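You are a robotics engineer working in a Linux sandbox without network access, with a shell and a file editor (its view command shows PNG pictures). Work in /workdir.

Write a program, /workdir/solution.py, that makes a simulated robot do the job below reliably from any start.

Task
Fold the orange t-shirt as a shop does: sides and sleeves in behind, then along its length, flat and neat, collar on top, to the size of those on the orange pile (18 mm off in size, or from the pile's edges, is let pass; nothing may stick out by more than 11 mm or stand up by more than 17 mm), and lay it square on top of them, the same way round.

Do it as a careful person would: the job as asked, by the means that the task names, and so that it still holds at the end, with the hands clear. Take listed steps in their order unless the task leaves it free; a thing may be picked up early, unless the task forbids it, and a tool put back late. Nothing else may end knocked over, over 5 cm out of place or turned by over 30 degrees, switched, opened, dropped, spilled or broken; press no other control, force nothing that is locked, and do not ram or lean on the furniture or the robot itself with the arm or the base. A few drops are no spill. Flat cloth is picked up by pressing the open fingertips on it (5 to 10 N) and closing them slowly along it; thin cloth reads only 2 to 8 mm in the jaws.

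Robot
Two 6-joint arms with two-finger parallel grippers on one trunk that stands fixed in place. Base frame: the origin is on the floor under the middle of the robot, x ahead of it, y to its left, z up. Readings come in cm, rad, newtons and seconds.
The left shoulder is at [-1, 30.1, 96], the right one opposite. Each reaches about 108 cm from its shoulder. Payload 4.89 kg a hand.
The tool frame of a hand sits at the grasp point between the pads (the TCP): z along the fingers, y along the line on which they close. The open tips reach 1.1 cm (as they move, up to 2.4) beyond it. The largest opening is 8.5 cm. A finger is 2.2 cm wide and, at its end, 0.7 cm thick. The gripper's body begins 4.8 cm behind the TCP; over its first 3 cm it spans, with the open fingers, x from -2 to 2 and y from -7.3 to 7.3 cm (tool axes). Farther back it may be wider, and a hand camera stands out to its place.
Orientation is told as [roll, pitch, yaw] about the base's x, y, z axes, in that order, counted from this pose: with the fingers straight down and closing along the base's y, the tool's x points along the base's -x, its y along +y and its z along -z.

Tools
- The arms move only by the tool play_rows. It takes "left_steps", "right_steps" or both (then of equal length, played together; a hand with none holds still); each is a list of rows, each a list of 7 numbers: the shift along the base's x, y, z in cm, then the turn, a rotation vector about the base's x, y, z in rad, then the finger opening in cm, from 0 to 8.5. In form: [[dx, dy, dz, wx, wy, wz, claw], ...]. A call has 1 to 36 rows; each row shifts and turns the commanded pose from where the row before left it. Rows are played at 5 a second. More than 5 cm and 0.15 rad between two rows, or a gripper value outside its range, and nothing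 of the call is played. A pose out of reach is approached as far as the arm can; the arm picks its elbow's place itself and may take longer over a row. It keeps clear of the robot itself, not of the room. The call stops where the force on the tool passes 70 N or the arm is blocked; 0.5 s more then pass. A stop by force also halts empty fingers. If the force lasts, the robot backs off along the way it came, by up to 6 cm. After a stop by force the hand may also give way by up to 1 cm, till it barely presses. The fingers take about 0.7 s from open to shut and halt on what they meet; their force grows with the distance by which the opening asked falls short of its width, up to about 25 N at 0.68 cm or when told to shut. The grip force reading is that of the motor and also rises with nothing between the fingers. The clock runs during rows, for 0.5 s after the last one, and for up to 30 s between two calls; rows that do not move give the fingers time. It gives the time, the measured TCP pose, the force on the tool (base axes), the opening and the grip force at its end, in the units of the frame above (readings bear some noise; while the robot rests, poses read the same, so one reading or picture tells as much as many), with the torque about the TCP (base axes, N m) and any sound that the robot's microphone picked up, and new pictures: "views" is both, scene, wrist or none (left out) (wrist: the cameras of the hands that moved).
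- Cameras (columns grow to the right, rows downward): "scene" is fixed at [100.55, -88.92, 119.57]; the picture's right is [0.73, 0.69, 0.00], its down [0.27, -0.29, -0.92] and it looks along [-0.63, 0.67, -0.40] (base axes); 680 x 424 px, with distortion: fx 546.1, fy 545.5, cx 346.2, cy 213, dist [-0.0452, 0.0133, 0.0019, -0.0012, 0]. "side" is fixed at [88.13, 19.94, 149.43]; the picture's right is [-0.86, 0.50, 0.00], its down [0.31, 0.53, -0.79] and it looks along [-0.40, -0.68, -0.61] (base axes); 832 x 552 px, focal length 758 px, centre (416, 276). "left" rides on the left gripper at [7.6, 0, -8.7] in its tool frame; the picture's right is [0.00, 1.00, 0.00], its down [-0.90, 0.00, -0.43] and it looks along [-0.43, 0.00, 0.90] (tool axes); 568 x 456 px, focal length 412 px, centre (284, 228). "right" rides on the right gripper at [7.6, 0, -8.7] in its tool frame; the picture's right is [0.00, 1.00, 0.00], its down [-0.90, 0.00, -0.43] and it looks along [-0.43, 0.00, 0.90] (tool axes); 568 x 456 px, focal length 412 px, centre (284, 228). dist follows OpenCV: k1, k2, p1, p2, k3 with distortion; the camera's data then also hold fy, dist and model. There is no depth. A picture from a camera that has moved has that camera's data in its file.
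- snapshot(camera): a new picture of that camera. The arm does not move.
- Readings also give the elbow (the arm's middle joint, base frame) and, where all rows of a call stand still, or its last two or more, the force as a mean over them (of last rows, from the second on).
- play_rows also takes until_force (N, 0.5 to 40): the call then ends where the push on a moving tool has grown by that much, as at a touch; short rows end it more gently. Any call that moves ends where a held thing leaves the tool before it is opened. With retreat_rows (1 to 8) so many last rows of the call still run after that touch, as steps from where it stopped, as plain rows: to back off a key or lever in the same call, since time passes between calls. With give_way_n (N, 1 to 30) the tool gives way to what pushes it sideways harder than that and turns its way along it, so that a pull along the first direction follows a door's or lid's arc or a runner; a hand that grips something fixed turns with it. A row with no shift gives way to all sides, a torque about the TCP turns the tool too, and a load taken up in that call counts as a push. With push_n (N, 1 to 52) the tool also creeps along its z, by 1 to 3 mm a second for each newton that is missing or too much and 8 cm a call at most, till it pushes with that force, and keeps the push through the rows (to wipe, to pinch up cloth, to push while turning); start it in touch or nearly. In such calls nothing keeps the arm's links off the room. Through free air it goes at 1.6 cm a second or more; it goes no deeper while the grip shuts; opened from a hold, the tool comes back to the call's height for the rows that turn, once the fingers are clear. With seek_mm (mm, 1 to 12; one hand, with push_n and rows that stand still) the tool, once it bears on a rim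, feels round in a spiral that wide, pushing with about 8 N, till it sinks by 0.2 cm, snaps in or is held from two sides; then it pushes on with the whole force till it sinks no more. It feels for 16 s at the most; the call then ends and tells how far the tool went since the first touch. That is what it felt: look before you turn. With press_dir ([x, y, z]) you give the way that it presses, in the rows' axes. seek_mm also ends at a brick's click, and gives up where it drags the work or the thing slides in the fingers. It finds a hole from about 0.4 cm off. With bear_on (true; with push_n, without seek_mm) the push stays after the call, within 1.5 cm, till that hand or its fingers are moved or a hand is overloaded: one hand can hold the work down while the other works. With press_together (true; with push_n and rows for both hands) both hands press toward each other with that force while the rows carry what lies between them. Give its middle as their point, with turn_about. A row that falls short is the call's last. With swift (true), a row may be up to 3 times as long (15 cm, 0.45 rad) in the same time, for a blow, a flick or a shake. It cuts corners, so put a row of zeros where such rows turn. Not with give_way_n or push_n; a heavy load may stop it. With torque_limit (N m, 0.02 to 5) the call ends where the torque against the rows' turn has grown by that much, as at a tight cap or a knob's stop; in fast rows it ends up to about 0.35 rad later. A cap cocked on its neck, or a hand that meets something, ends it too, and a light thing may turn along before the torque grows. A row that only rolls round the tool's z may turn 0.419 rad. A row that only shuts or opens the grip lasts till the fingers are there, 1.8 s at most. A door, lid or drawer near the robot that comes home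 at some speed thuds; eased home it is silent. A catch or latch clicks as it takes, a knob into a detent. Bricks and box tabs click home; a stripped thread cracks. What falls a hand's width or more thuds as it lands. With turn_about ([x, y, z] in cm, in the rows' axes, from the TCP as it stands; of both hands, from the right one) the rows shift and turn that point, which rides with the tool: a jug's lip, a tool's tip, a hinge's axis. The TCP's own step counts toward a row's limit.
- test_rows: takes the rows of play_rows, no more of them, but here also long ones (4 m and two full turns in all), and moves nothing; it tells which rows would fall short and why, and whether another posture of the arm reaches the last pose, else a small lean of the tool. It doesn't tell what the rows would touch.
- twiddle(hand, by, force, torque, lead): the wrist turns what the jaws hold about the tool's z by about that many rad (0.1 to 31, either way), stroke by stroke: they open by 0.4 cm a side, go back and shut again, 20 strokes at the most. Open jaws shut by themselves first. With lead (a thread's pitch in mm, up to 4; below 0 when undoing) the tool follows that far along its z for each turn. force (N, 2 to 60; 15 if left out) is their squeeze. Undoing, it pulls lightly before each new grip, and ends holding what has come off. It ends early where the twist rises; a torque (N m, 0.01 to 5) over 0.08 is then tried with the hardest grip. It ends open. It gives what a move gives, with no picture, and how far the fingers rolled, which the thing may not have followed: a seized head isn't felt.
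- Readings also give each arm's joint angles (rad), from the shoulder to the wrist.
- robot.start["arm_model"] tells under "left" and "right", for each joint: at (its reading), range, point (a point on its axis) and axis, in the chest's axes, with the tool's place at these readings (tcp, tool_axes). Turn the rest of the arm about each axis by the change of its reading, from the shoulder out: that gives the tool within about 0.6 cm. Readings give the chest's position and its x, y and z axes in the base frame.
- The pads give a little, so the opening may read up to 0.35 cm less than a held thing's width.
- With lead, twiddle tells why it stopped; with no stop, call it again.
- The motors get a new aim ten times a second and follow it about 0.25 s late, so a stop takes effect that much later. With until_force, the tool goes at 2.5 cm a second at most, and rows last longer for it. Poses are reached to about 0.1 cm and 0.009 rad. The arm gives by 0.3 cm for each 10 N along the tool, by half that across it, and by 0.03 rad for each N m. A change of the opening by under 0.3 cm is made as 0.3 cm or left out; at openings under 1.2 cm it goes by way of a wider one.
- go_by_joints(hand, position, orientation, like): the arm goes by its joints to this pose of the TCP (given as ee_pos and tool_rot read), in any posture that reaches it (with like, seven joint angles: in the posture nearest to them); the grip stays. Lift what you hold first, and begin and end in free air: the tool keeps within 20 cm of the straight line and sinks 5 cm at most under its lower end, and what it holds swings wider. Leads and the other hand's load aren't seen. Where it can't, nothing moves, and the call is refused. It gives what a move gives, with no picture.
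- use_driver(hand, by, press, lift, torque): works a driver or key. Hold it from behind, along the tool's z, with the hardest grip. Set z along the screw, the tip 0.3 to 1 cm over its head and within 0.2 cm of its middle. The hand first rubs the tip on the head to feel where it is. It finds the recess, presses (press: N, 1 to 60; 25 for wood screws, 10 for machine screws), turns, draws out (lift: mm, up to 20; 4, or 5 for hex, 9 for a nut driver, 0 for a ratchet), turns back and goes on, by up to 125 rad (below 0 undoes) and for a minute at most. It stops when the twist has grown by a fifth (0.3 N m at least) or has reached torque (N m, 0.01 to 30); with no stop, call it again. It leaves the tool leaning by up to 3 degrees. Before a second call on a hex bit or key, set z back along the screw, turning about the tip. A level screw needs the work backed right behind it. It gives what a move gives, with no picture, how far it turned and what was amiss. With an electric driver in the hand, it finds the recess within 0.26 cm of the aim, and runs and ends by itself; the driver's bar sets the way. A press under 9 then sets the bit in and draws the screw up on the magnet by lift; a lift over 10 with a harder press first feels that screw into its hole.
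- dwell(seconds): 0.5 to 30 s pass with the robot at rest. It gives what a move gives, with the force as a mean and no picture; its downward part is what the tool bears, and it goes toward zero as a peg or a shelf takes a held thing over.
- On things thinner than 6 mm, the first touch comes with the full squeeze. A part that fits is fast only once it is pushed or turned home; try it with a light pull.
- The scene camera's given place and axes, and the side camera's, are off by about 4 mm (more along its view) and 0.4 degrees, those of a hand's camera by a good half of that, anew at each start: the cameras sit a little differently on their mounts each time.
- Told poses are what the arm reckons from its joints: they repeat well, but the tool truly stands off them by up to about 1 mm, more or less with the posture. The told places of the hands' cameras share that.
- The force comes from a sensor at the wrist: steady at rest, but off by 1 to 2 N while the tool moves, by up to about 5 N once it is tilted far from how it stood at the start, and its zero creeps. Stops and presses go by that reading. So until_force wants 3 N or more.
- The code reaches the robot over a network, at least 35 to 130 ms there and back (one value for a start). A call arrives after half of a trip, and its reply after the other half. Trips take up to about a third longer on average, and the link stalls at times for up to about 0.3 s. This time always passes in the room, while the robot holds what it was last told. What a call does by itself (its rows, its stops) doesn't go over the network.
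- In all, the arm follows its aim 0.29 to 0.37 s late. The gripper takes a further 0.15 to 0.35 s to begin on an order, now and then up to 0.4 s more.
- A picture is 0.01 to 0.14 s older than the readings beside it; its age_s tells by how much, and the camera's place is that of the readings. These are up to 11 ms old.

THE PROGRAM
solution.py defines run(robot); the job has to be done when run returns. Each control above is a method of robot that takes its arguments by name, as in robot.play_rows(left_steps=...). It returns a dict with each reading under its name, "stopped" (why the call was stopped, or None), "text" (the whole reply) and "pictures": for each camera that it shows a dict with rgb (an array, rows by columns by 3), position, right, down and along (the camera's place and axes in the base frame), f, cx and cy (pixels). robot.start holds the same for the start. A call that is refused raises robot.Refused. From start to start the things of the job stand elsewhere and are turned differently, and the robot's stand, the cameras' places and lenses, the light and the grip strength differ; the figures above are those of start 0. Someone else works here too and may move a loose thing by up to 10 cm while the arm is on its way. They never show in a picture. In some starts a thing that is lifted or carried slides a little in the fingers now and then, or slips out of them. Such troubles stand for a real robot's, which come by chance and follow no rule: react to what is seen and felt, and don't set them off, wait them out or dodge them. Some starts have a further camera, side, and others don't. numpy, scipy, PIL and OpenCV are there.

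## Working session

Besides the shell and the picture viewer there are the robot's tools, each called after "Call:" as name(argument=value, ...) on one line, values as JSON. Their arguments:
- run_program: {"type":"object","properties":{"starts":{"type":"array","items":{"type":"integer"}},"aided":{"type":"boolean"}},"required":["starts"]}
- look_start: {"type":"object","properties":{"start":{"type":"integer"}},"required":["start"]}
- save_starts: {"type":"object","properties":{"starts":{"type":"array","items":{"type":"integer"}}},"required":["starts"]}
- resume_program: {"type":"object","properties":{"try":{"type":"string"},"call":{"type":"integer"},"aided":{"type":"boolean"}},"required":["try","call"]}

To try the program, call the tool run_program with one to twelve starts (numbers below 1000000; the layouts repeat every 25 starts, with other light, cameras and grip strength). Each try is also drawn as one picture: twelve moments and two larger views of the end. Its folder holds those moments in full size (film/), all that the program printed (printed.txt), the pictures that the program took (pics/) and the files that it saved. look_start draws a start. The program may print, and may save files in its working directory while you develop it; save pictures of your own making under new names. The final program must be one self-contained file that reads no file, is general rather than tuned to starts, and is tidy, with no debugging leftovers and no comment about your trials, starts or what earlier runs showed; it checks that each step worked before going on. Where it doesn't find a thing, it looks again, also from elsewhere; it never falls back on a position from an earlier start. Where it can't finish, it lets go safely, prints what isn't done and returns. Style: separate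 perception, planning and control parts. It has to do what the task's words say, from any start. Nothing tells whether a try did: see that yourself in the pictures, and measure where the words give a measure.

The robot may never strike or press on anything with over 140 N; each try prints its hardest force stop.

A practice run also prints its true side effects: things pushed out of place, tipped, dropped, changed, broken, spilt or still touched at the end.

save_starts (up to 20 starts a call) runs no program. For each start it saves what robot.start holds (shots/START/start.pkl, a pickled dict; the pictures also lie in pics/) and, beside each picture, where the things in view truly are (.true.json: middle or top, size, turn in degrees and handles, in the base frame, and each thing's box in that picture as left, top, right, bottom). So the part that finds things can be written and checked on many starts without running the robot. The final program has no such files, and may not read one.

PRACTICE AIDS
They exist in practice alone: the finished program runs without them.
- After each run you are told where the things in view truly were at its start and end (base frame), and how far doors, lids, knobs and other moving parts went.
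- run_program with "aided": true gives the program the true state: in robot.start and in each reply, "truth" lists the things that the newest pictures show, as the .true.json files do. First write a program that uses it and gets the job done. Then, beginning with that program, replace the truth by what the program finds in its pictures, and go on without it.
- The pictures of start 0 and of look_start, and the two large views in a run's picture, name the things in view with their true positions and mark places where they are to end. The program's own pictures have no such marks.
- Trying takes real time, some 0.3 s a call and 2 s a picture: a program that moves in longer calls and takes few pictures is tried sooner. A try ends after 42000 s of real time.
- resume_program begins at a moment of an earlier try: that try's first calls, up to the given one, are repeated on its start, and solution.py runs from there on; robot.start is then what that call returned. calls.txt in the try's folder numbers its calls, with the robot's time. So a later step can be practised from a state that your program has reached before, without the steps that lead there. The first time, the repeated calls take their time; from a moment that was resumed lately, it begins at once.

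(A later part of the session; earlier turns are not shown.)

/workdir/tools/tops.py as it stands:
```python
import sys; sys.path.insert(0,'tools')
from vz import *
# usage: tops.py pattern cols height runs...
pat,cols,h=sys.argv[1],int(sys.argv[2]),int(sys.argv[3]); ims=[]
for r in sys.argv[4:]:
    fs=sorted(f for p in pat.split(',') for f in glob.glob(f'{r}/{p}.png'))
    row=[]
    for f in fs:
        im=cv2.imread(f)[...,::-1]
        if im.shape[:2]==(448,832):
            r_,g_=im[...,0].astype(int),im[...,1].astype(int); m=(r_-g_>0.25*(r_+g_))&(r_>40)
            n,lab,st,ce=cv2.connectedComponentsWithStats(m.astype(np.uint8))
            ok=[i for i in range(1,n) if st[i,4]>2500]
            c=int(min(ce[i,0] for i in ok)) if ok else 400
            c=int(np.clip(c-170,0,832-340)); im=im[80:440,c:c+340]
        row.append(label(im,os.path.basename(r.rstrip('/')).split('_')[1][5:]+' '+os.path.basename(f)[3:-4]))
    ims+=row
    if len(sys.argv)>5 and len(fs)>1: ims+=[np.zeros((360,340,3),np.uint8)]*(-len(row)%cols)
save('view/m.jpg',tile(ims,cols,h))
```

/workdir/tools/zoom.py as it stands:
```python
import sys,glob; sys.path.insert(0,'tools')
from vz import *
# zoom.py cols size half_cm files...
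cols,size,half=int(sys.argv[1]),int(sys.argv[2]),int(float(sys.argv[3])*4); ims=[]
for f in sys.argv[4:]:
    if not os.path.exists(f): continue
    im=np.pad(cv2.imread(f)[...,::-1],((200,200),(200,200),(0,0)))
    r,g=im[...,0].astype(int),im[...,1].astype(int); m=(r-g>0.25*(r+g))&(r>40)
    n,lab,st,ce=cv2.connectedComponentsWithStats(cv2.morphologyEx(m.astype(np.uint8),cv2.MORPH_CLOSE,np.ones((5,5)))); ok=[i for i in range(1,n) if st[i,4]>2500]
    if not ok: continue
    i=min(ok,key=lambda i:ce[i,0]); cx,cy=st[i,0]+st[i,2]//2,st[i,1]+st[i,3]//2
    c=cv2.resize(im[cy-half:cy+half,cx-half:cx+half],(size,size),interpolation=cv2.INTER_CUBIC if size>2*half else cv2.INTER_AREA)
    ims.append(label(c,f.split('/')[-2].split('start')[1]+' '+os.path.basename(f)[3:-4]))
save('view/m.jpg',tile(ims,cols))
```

View /workdir/view/m.jpg

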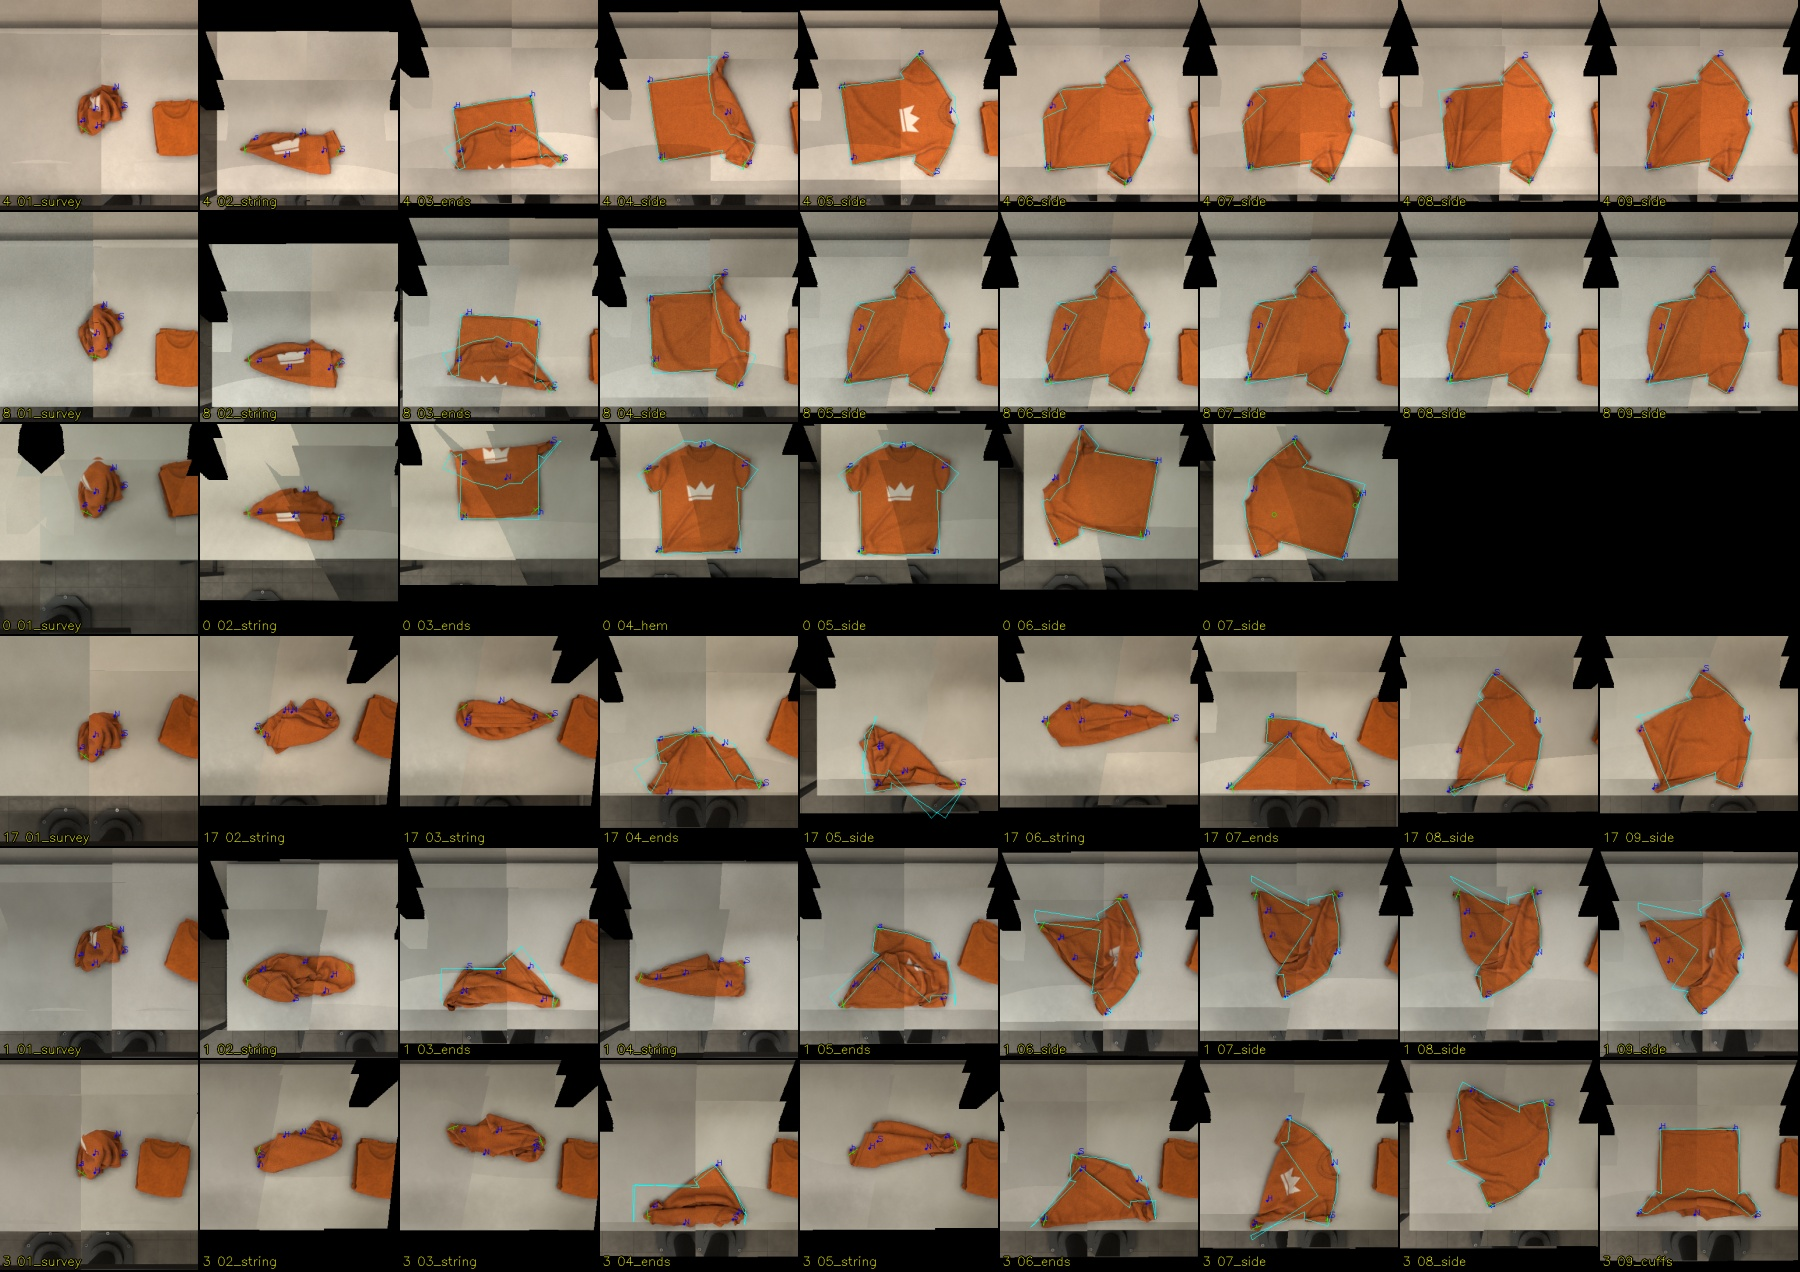

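```bash
cd /workdir && ls runs/007_start1 runs/008_start1 runs/009_start4 runs/006_start1 | tr '\n' ' '; python3 tools/zoom.py 3 600 34 runs/010_start0/raw04_hem.png runs/010_start4/raw05_side.png runs/010_start3/raw09_cuffs.png runs/010_start0/raw03_ends.png runs/010_start4/raw03_ends.png runs/010_start17/raw07_ends.png
```

```text
runs/006_start1: calls.txt film film.png log.txt pics printed.txt raw01_survey.png raw02_lay0.png raw03_lay2.png raw04_diag.png raw05_sleeves.png raw06_hem.png solution.py top01_survey.png top02_lay0.png top03_lay2.png top04_diag.png top05_sleeves.png top06_hem.png  runs/007_start1: calls.txt film film.png log.txt pics printed.txt raw01_start.png raw02_shoulders.png solution.py top01_start.png top02_shoulders.png  runs/008_start1: calls.txt film film.png log.txt pics printed.txt raw01_sleeves.png raw02_hem.png raw03_hemfit.png raw04_flat.png raw05_flatfit.png raw06_hemcorner.png raw07_side.png raw08_hemcorner.png raw09_side.png raw10_folded.png solution.py top01_sleeves.png top02_hem.png top03_hemfit.png top04_flat.png top05_flatfit.png top06_hemcorner.png top07_side.png top08_hemcorner.png top09_side.png top10_folded.png  runs/009_start4: calls.txt film film.png out.txt pics printed.txt solution.py 
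```

View /workdir/view/m.jpg

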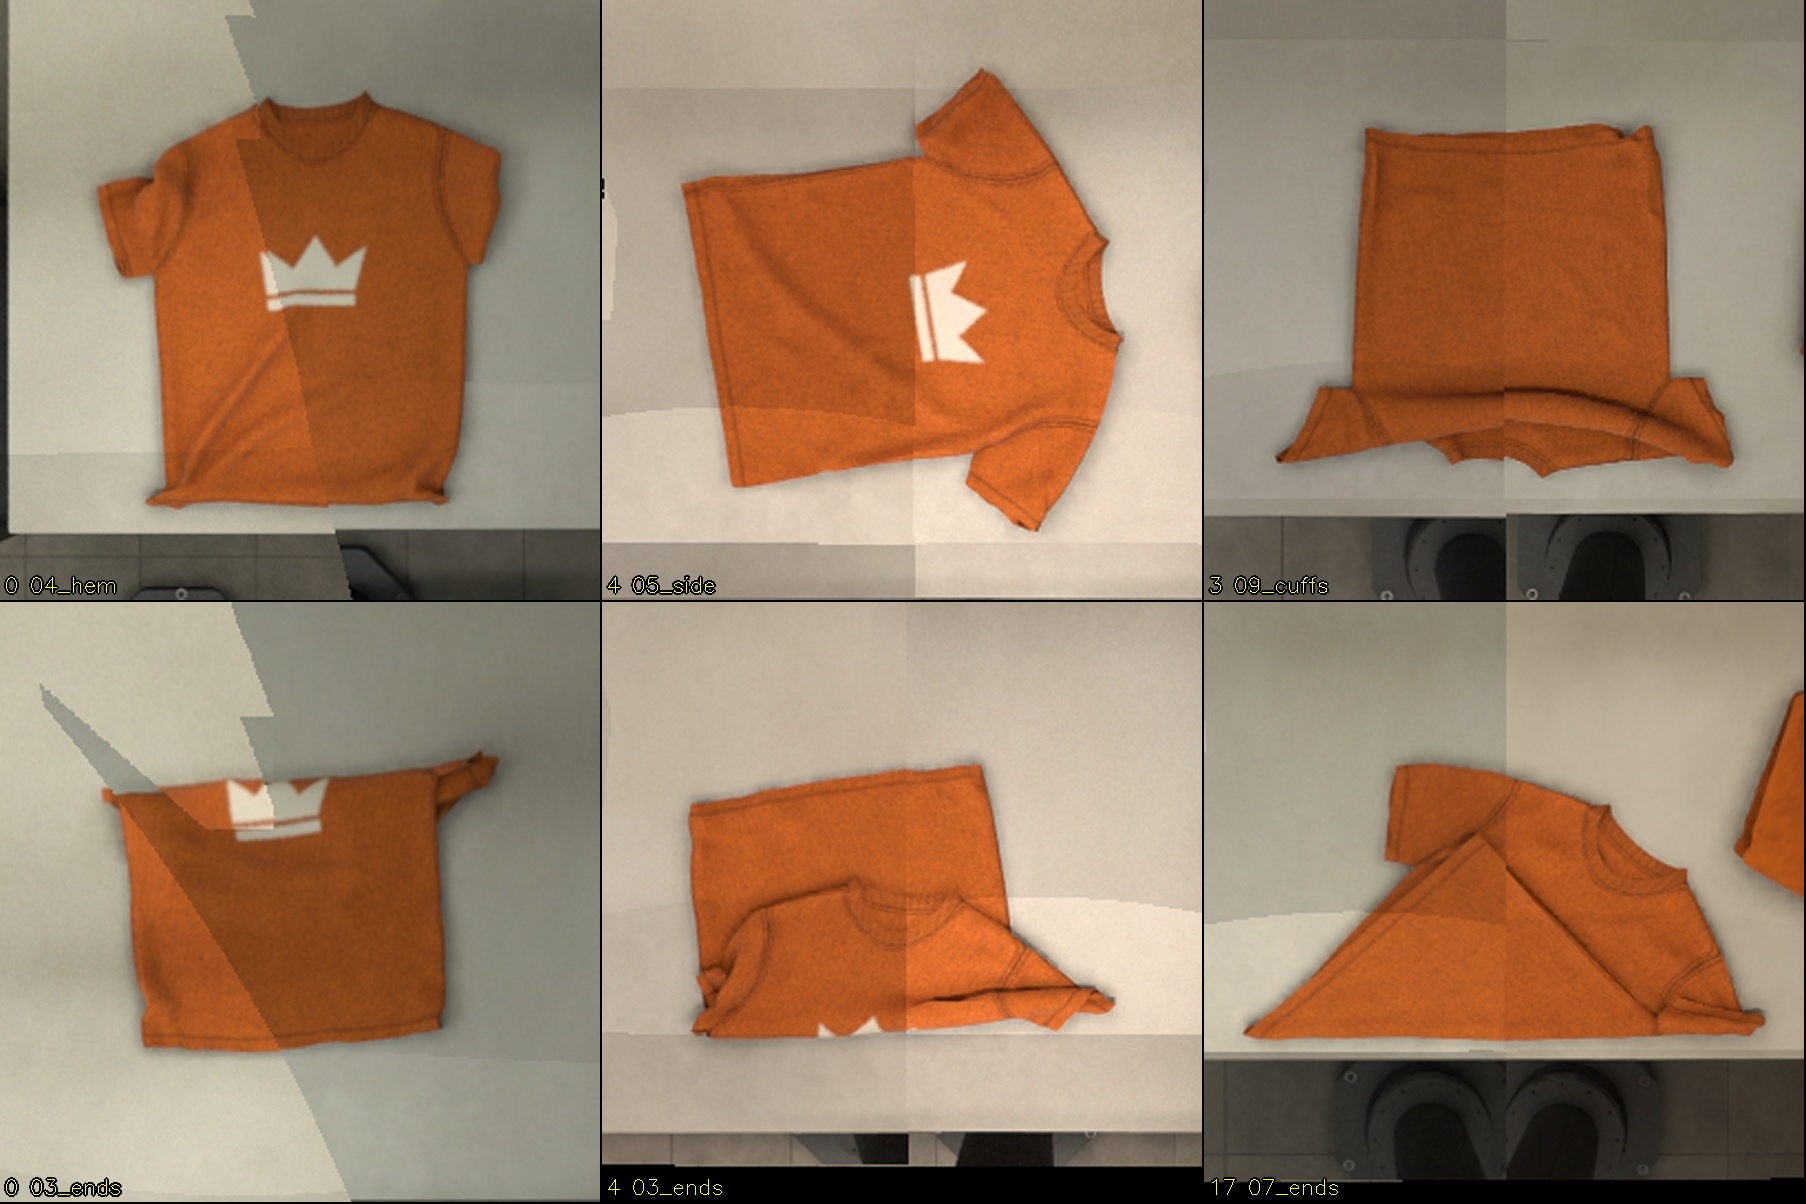

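```bash
cd /workdir && python3 tools/zoom.py 4 460 34 runs/007_start1/raw01_start.png runs/007_start1/raw02_shoulders.png runs/008_start1/raw01_sleeves.png runs/008_start1/raw02_hem.png runs/008_start1/raw04_flat.png runs/008_start1/raw06_hemcorner.png runs/008_start1/raw07_side.png runs/008_start1/raw08_hemcorner.png runs/008_start1/raw09_side.png runs/008_start1/raw10_folded.png runs/006_start1/raw05_sleeves.png runs/006_start1/raw06_hem.png
```

```text
(no output)
```

View /workdir/view/m.jpg

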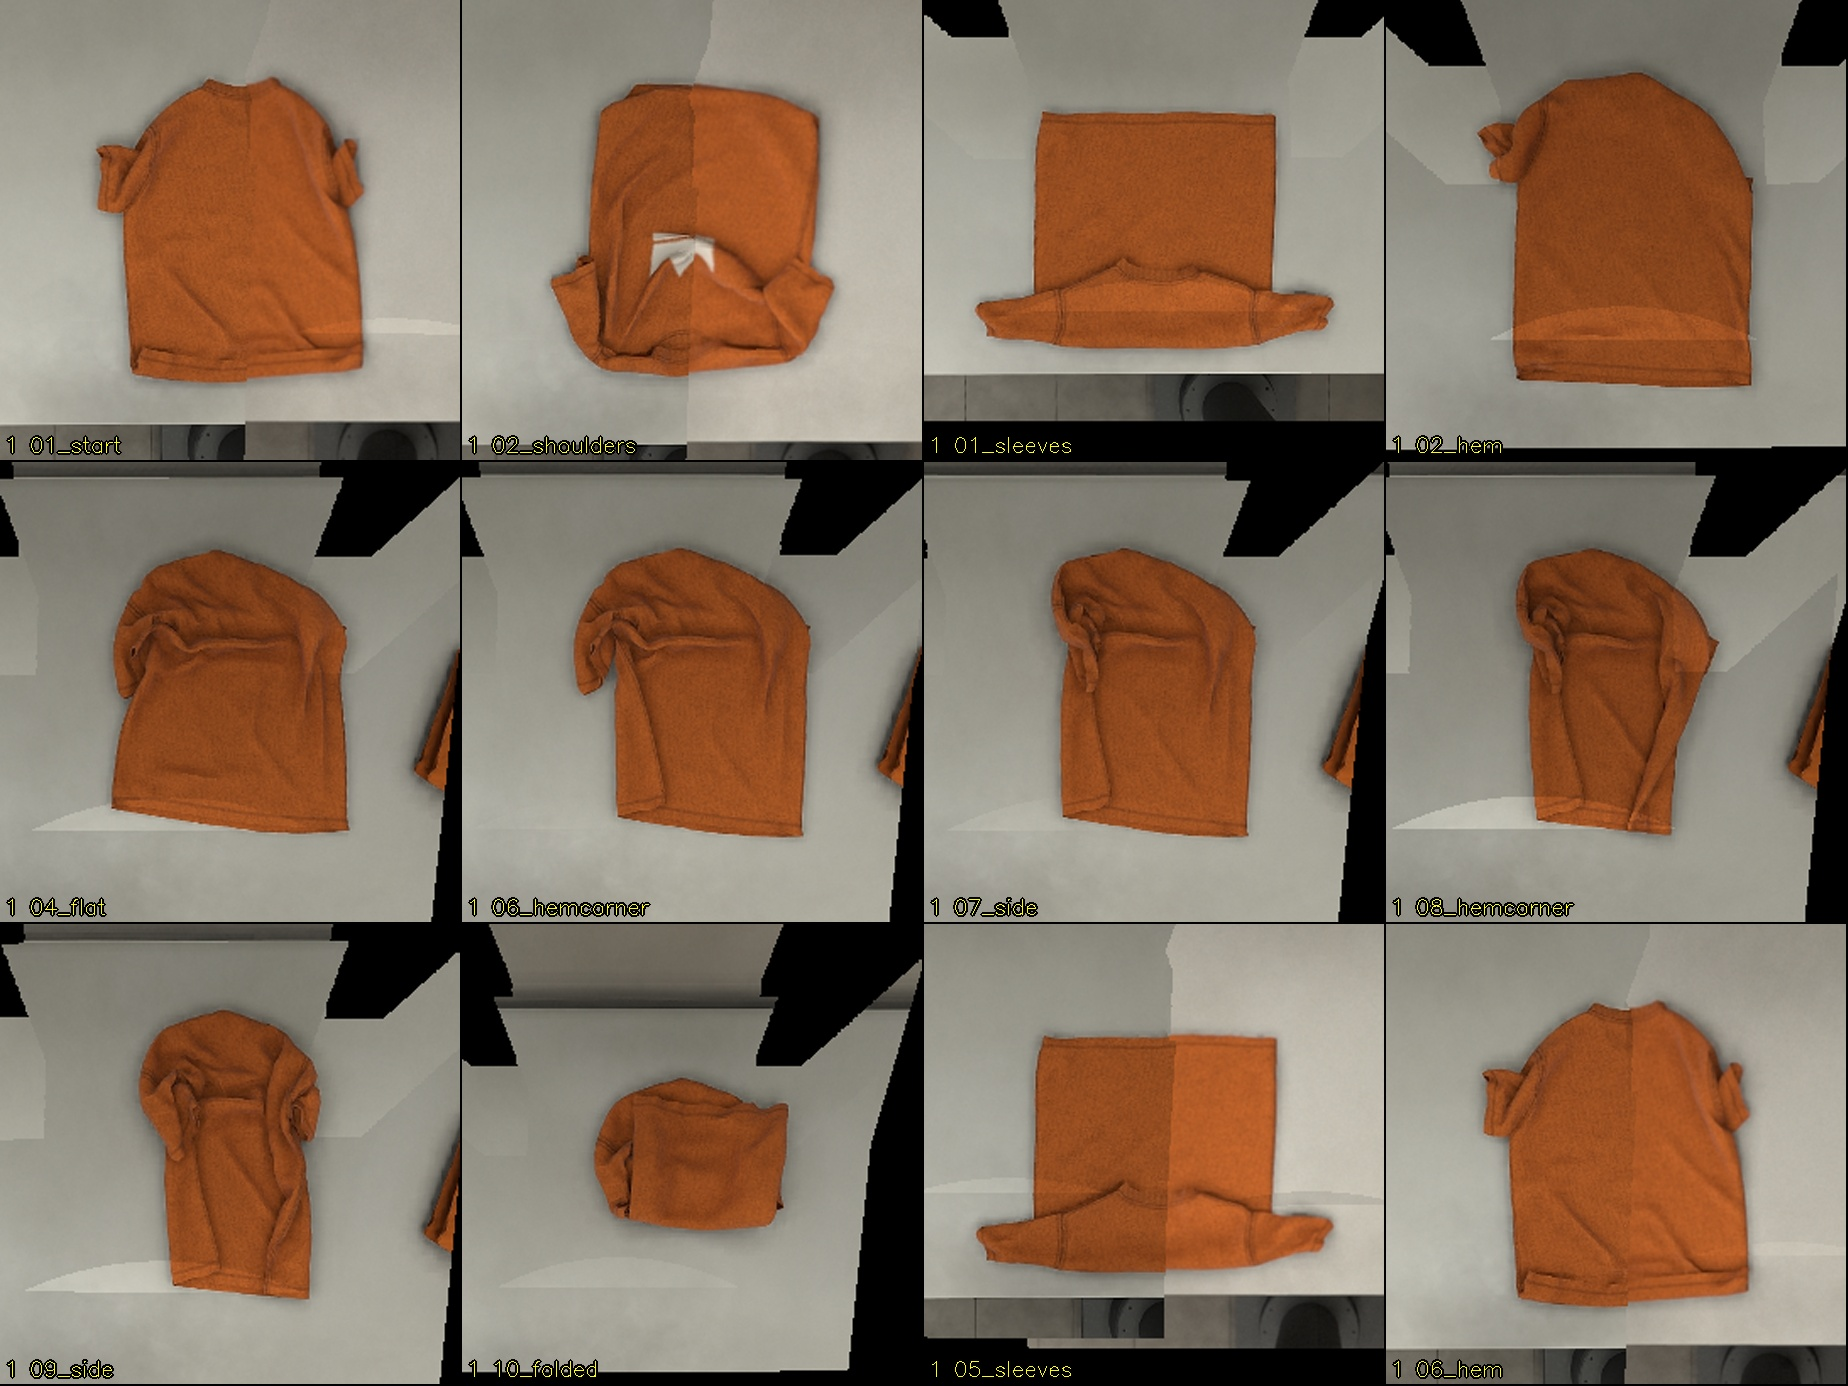

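```bash
cd /workdir && cat tools/layouts.py | head -40; python3 tools/layouts.py 2>&1 | tail -30; cat shots/0/pics/000_scene.true.json | head -c 1800
```

```text
import json,glob,pickle,numpy as np,sys,cv2
sys.path.insert(0,'tools'); from vz import *
out={}
for s in range(25):
    seen={}
    for f in glob.glob(f'shots/{s}/**/*.true.json',recursive=True):
        t=json.load(open(f)); t=t if isinstance(t,list) else t.get('things',t)
        for o in t: seen[o['name']+str(round(o.get('centre',[0,0,0])[2]))]=o
    if s==1:
        for o in seen.values(): print({k:v for k,v in o.items() if k!='box'})
    P=[o for n,o in seen.items() if 'folded' in n and 'orange' in n]; H=[o for n,o in seen.items() if n.startswith('orange t')]
    print(s,'heap',H[0]['centre'][:2],'pile',[(o['centre'],[v for k,v in o.items() if 'yaw' in k or 'turn' in k]) for o in P])
0 heap [75.2, -42.0] pile []
{'name': 'orange t-shirt', 'centre': [61.3, 6.3, 77.5], 'corners': [[53.4, 16.3, 74.4], [58.6, -4.7, 74.3], [68.8, -3.2, 74.7], [66.4, 14.0, 75.2]], 'top_z': 86.8, 'own_corners': [[53.9, 9.4, 74.2], [61.6, 8.5, 74.1], [59.4, -3.6, 74.1], [58.1, 15.2, 74.3]], 'lies_open': 0.17, 'neck': [68.2, -1.8, 74.2]}
{'name': 'folded orange t-shirt', 'centre': [59.0, -34.4, 77.1], 'size': [21.5, 24.4, 2.1], 'yaw': -112.0, 'tilt': 0, 'foot_top_z': [76.1, 78.1]}
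{'name': 'folded orange t-shirt', 'centre': [60.0, -34.1, 75.0], 'size': [21.5, 24.4, 2.1], 'yaw': -115.0, 'tilt': 0, 'foot_top_z': [73.8, 76.2]}
1 heap [61.3, 6.3] pile [([59.0, -34.4, 77.1], [-112.0]), ([60.0, -34.1, 75.0], [-115.0])]
2 heap [52.3, 17.0] pile [([55.5, -30.7, 77.1], [-73.0]), ([56.5, -29.4, 75.0], [-75.0])]
3 heap [63.6, -10.3] pile [([57.2, -37.0, 77.1], [-99.0]), ([58.2, -37.4, 75.0], [-101.0])]
4 heap [57.4, -4.6] pile [([49.4, -38.6, 77.1], [-85.0]), ([50.7, -37.8, 75.0], [-88.0])]
5 heap [53.8, 8.0] pile [([49.9, -28.7, 77.1], [-80.0]), ([51.1, -27.5, 75.0], [-83.0])]
6 heap [77.6, 9.6] pile [([82.6, -29.9, 77.1], [-84.0]), ([83.8, -29.0, 75.0], [-87.0])]
7 heap [52.0, 10.2] pile [([50.9, -16.0, 77.1], [-117.0]), ([51.9, -15.5, 75.0], [-120.0])]
8 heap [53.0, 13.8] pile [([41.6, -20.6, 77.1], [-92.0]), ([42.5, -20.5, 75.0], [-95.0])]
9 heap [61.1, 13.0] pile [([65.1, -18.1, 77.1], [-109.0]), ([66.1, -18.0, 75.0], [-111.0])]
10 heap [60.8, 2.9] pile [([58.0, -24.1, 77.1], [-68.0]), ([58.8, -23.1, 75.0], [-70.0])]
11 heap [63.2, 9.9] pile [([56.5, -23.6, 77.1], [-93.0]), ([57.4, -23.6, 75.0], [-95.0])]
12 heap [78.1, 22.9] pile [([80.7, -10.3, 77.1], [-65.0]), ([81.5, -9.4, 75.0], [-67.0])]
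13 heap [60.9, -5.1] pile [([56.1, -29.5, 77.1], [-100.0]), ([57.1, -29.9, 75.0], [-103.0])]
14 heap [58.5, -2.4] pile [([52.0, -32.1, 77.1], [-61.0]), ([52.6, -31.3, 75.0], [-64.0])]
15 heap [55.7, -5.2] pile [([50.7, -39.7, 77.1], [-87.0]), ([51.8, -39.1, 75.0], [-89.0])]
16 heap [70.0, 2.9] pile [([55.4, -34.8, 77.1], [-109.0]), ([56.4, -34.6, 75.0], [-112.0])]
17 heap [61.2, -3.1] pile [([64.8, -41.2, 77.1], [-113.0]), ([65.8, -40.8, 75.0], [-115.0])]
18 heap [62.1, 1.6] pile [([52.2, -33.2, 77.1], [-75.0]), ([53.2, -31.9, 75.0], [-77.0])]
19 heap [54.4, -9.5] pile [([48.5, -36.8, 77.1], [-90.0]), ([49.4, -36.5, 75.0], [-93.0])]
20 heap [62.0, -2.5] pile [([58.0, -30.3, 77.1], [-106.0]), ([58.9, -30.4, 75.0], [-109.0])]
21 heap [64.3, -7.8] pile [([65.4, -46.0, 77.1], [-98.0]), ([66.3, -46.4, 75.0], [-100.0])]
22 heap [59.7, -5.4] pile [([62.5, -41.4, 77.1], [-109.0]), ([63.5, -41.3, 75.0], [-112.0])]
23 heap [66.6, -14.4] pile [([64.7, -45.4, 77.1], [-71.0]), ([65.6, -44.2, 75.0], [-74.0])]
24 heap [52.2, 9.2] pile [([46.7, -22.4, 77.1], [-98.0]), ([47.6, -22.8, 75.0], [-100.0])]
{"time_s": 0.0, "things": [{"name": "orange t-shirt", "centre": [75.2, -42.0, 77.5], "corners": [[64.1, -35.6, 74.4], [72.7, -52.1, 74.6], [85.7, -48.0, 74.7], [78.8, -33.4, 75.0]], "top_z": 86.8, "own_corners": [[67.1, -41.8, 74.2], [74.6, -39.8, 74.1], [77.1, -51.8, 74.1], [68.9, -34.9, 74.3]], "lies_open": 0.17, "neck": [84.6, -47.0, 74.2], "box": [390, 298, 537, 432]}]}
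```

```bash
cd /workdir && ls runs/006_*/raw* runs/005_*/raw* runs/004*/raw* 2>/dev/null | tr '\n' ' '; python3 tools/tops.py 'raw*' 7 250 runs/006_start0 runs/006_start1 runs/006_start17 runs/006_start3 runs/006_start4 runs/006_start8
```

```text
runs/006_start0/raw01_survey.png runs/006_start0/raw02_lay0.png runs/006_start0/raw03_lay2.png runs/006_start0/raw04_diag.png runs/006_start0/raw05_sleeves.png runs/006_start1/raw01_survey.png runs/006_start1/raw02_lay0.png runs/006_start1/raw03_lay2.png runs/006_start1/raw04_diag.png runs/006_start1/raw05_sleeves.png runs/006_start1/raw06_hem.png runs/006_start17/raw01_survey.png runs/006_start17/raw02_lay0.png runs/006_start17/raw03_lay2.png runs/006_start17/raw04_diag.png runs/006_start17/raw05_sleeves.png runs/006_start3/raw01_survey.png runs/006_start3/raw02_lay0.png runs/006_start3/raw03_lay2.png runs/006_start3/raw04_diag.png runs/006_start3/raw05_sleeves.png runs/006_start4/raw01_survey.png runs/006_start4/raw02_lay0.png runs/006_start4/raw03_lay2.png runs/006_start4/raw04_diag.png runs/006_start4/raw05_sleeves.png runs/006_start4/raw06_hem.png runs/006_start8/raw01_survey.png runs/006_start8/raw02_lay0.png runs/006_start8/raw03_lay2.png runs/006_start8/raw04_diag.png 
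```

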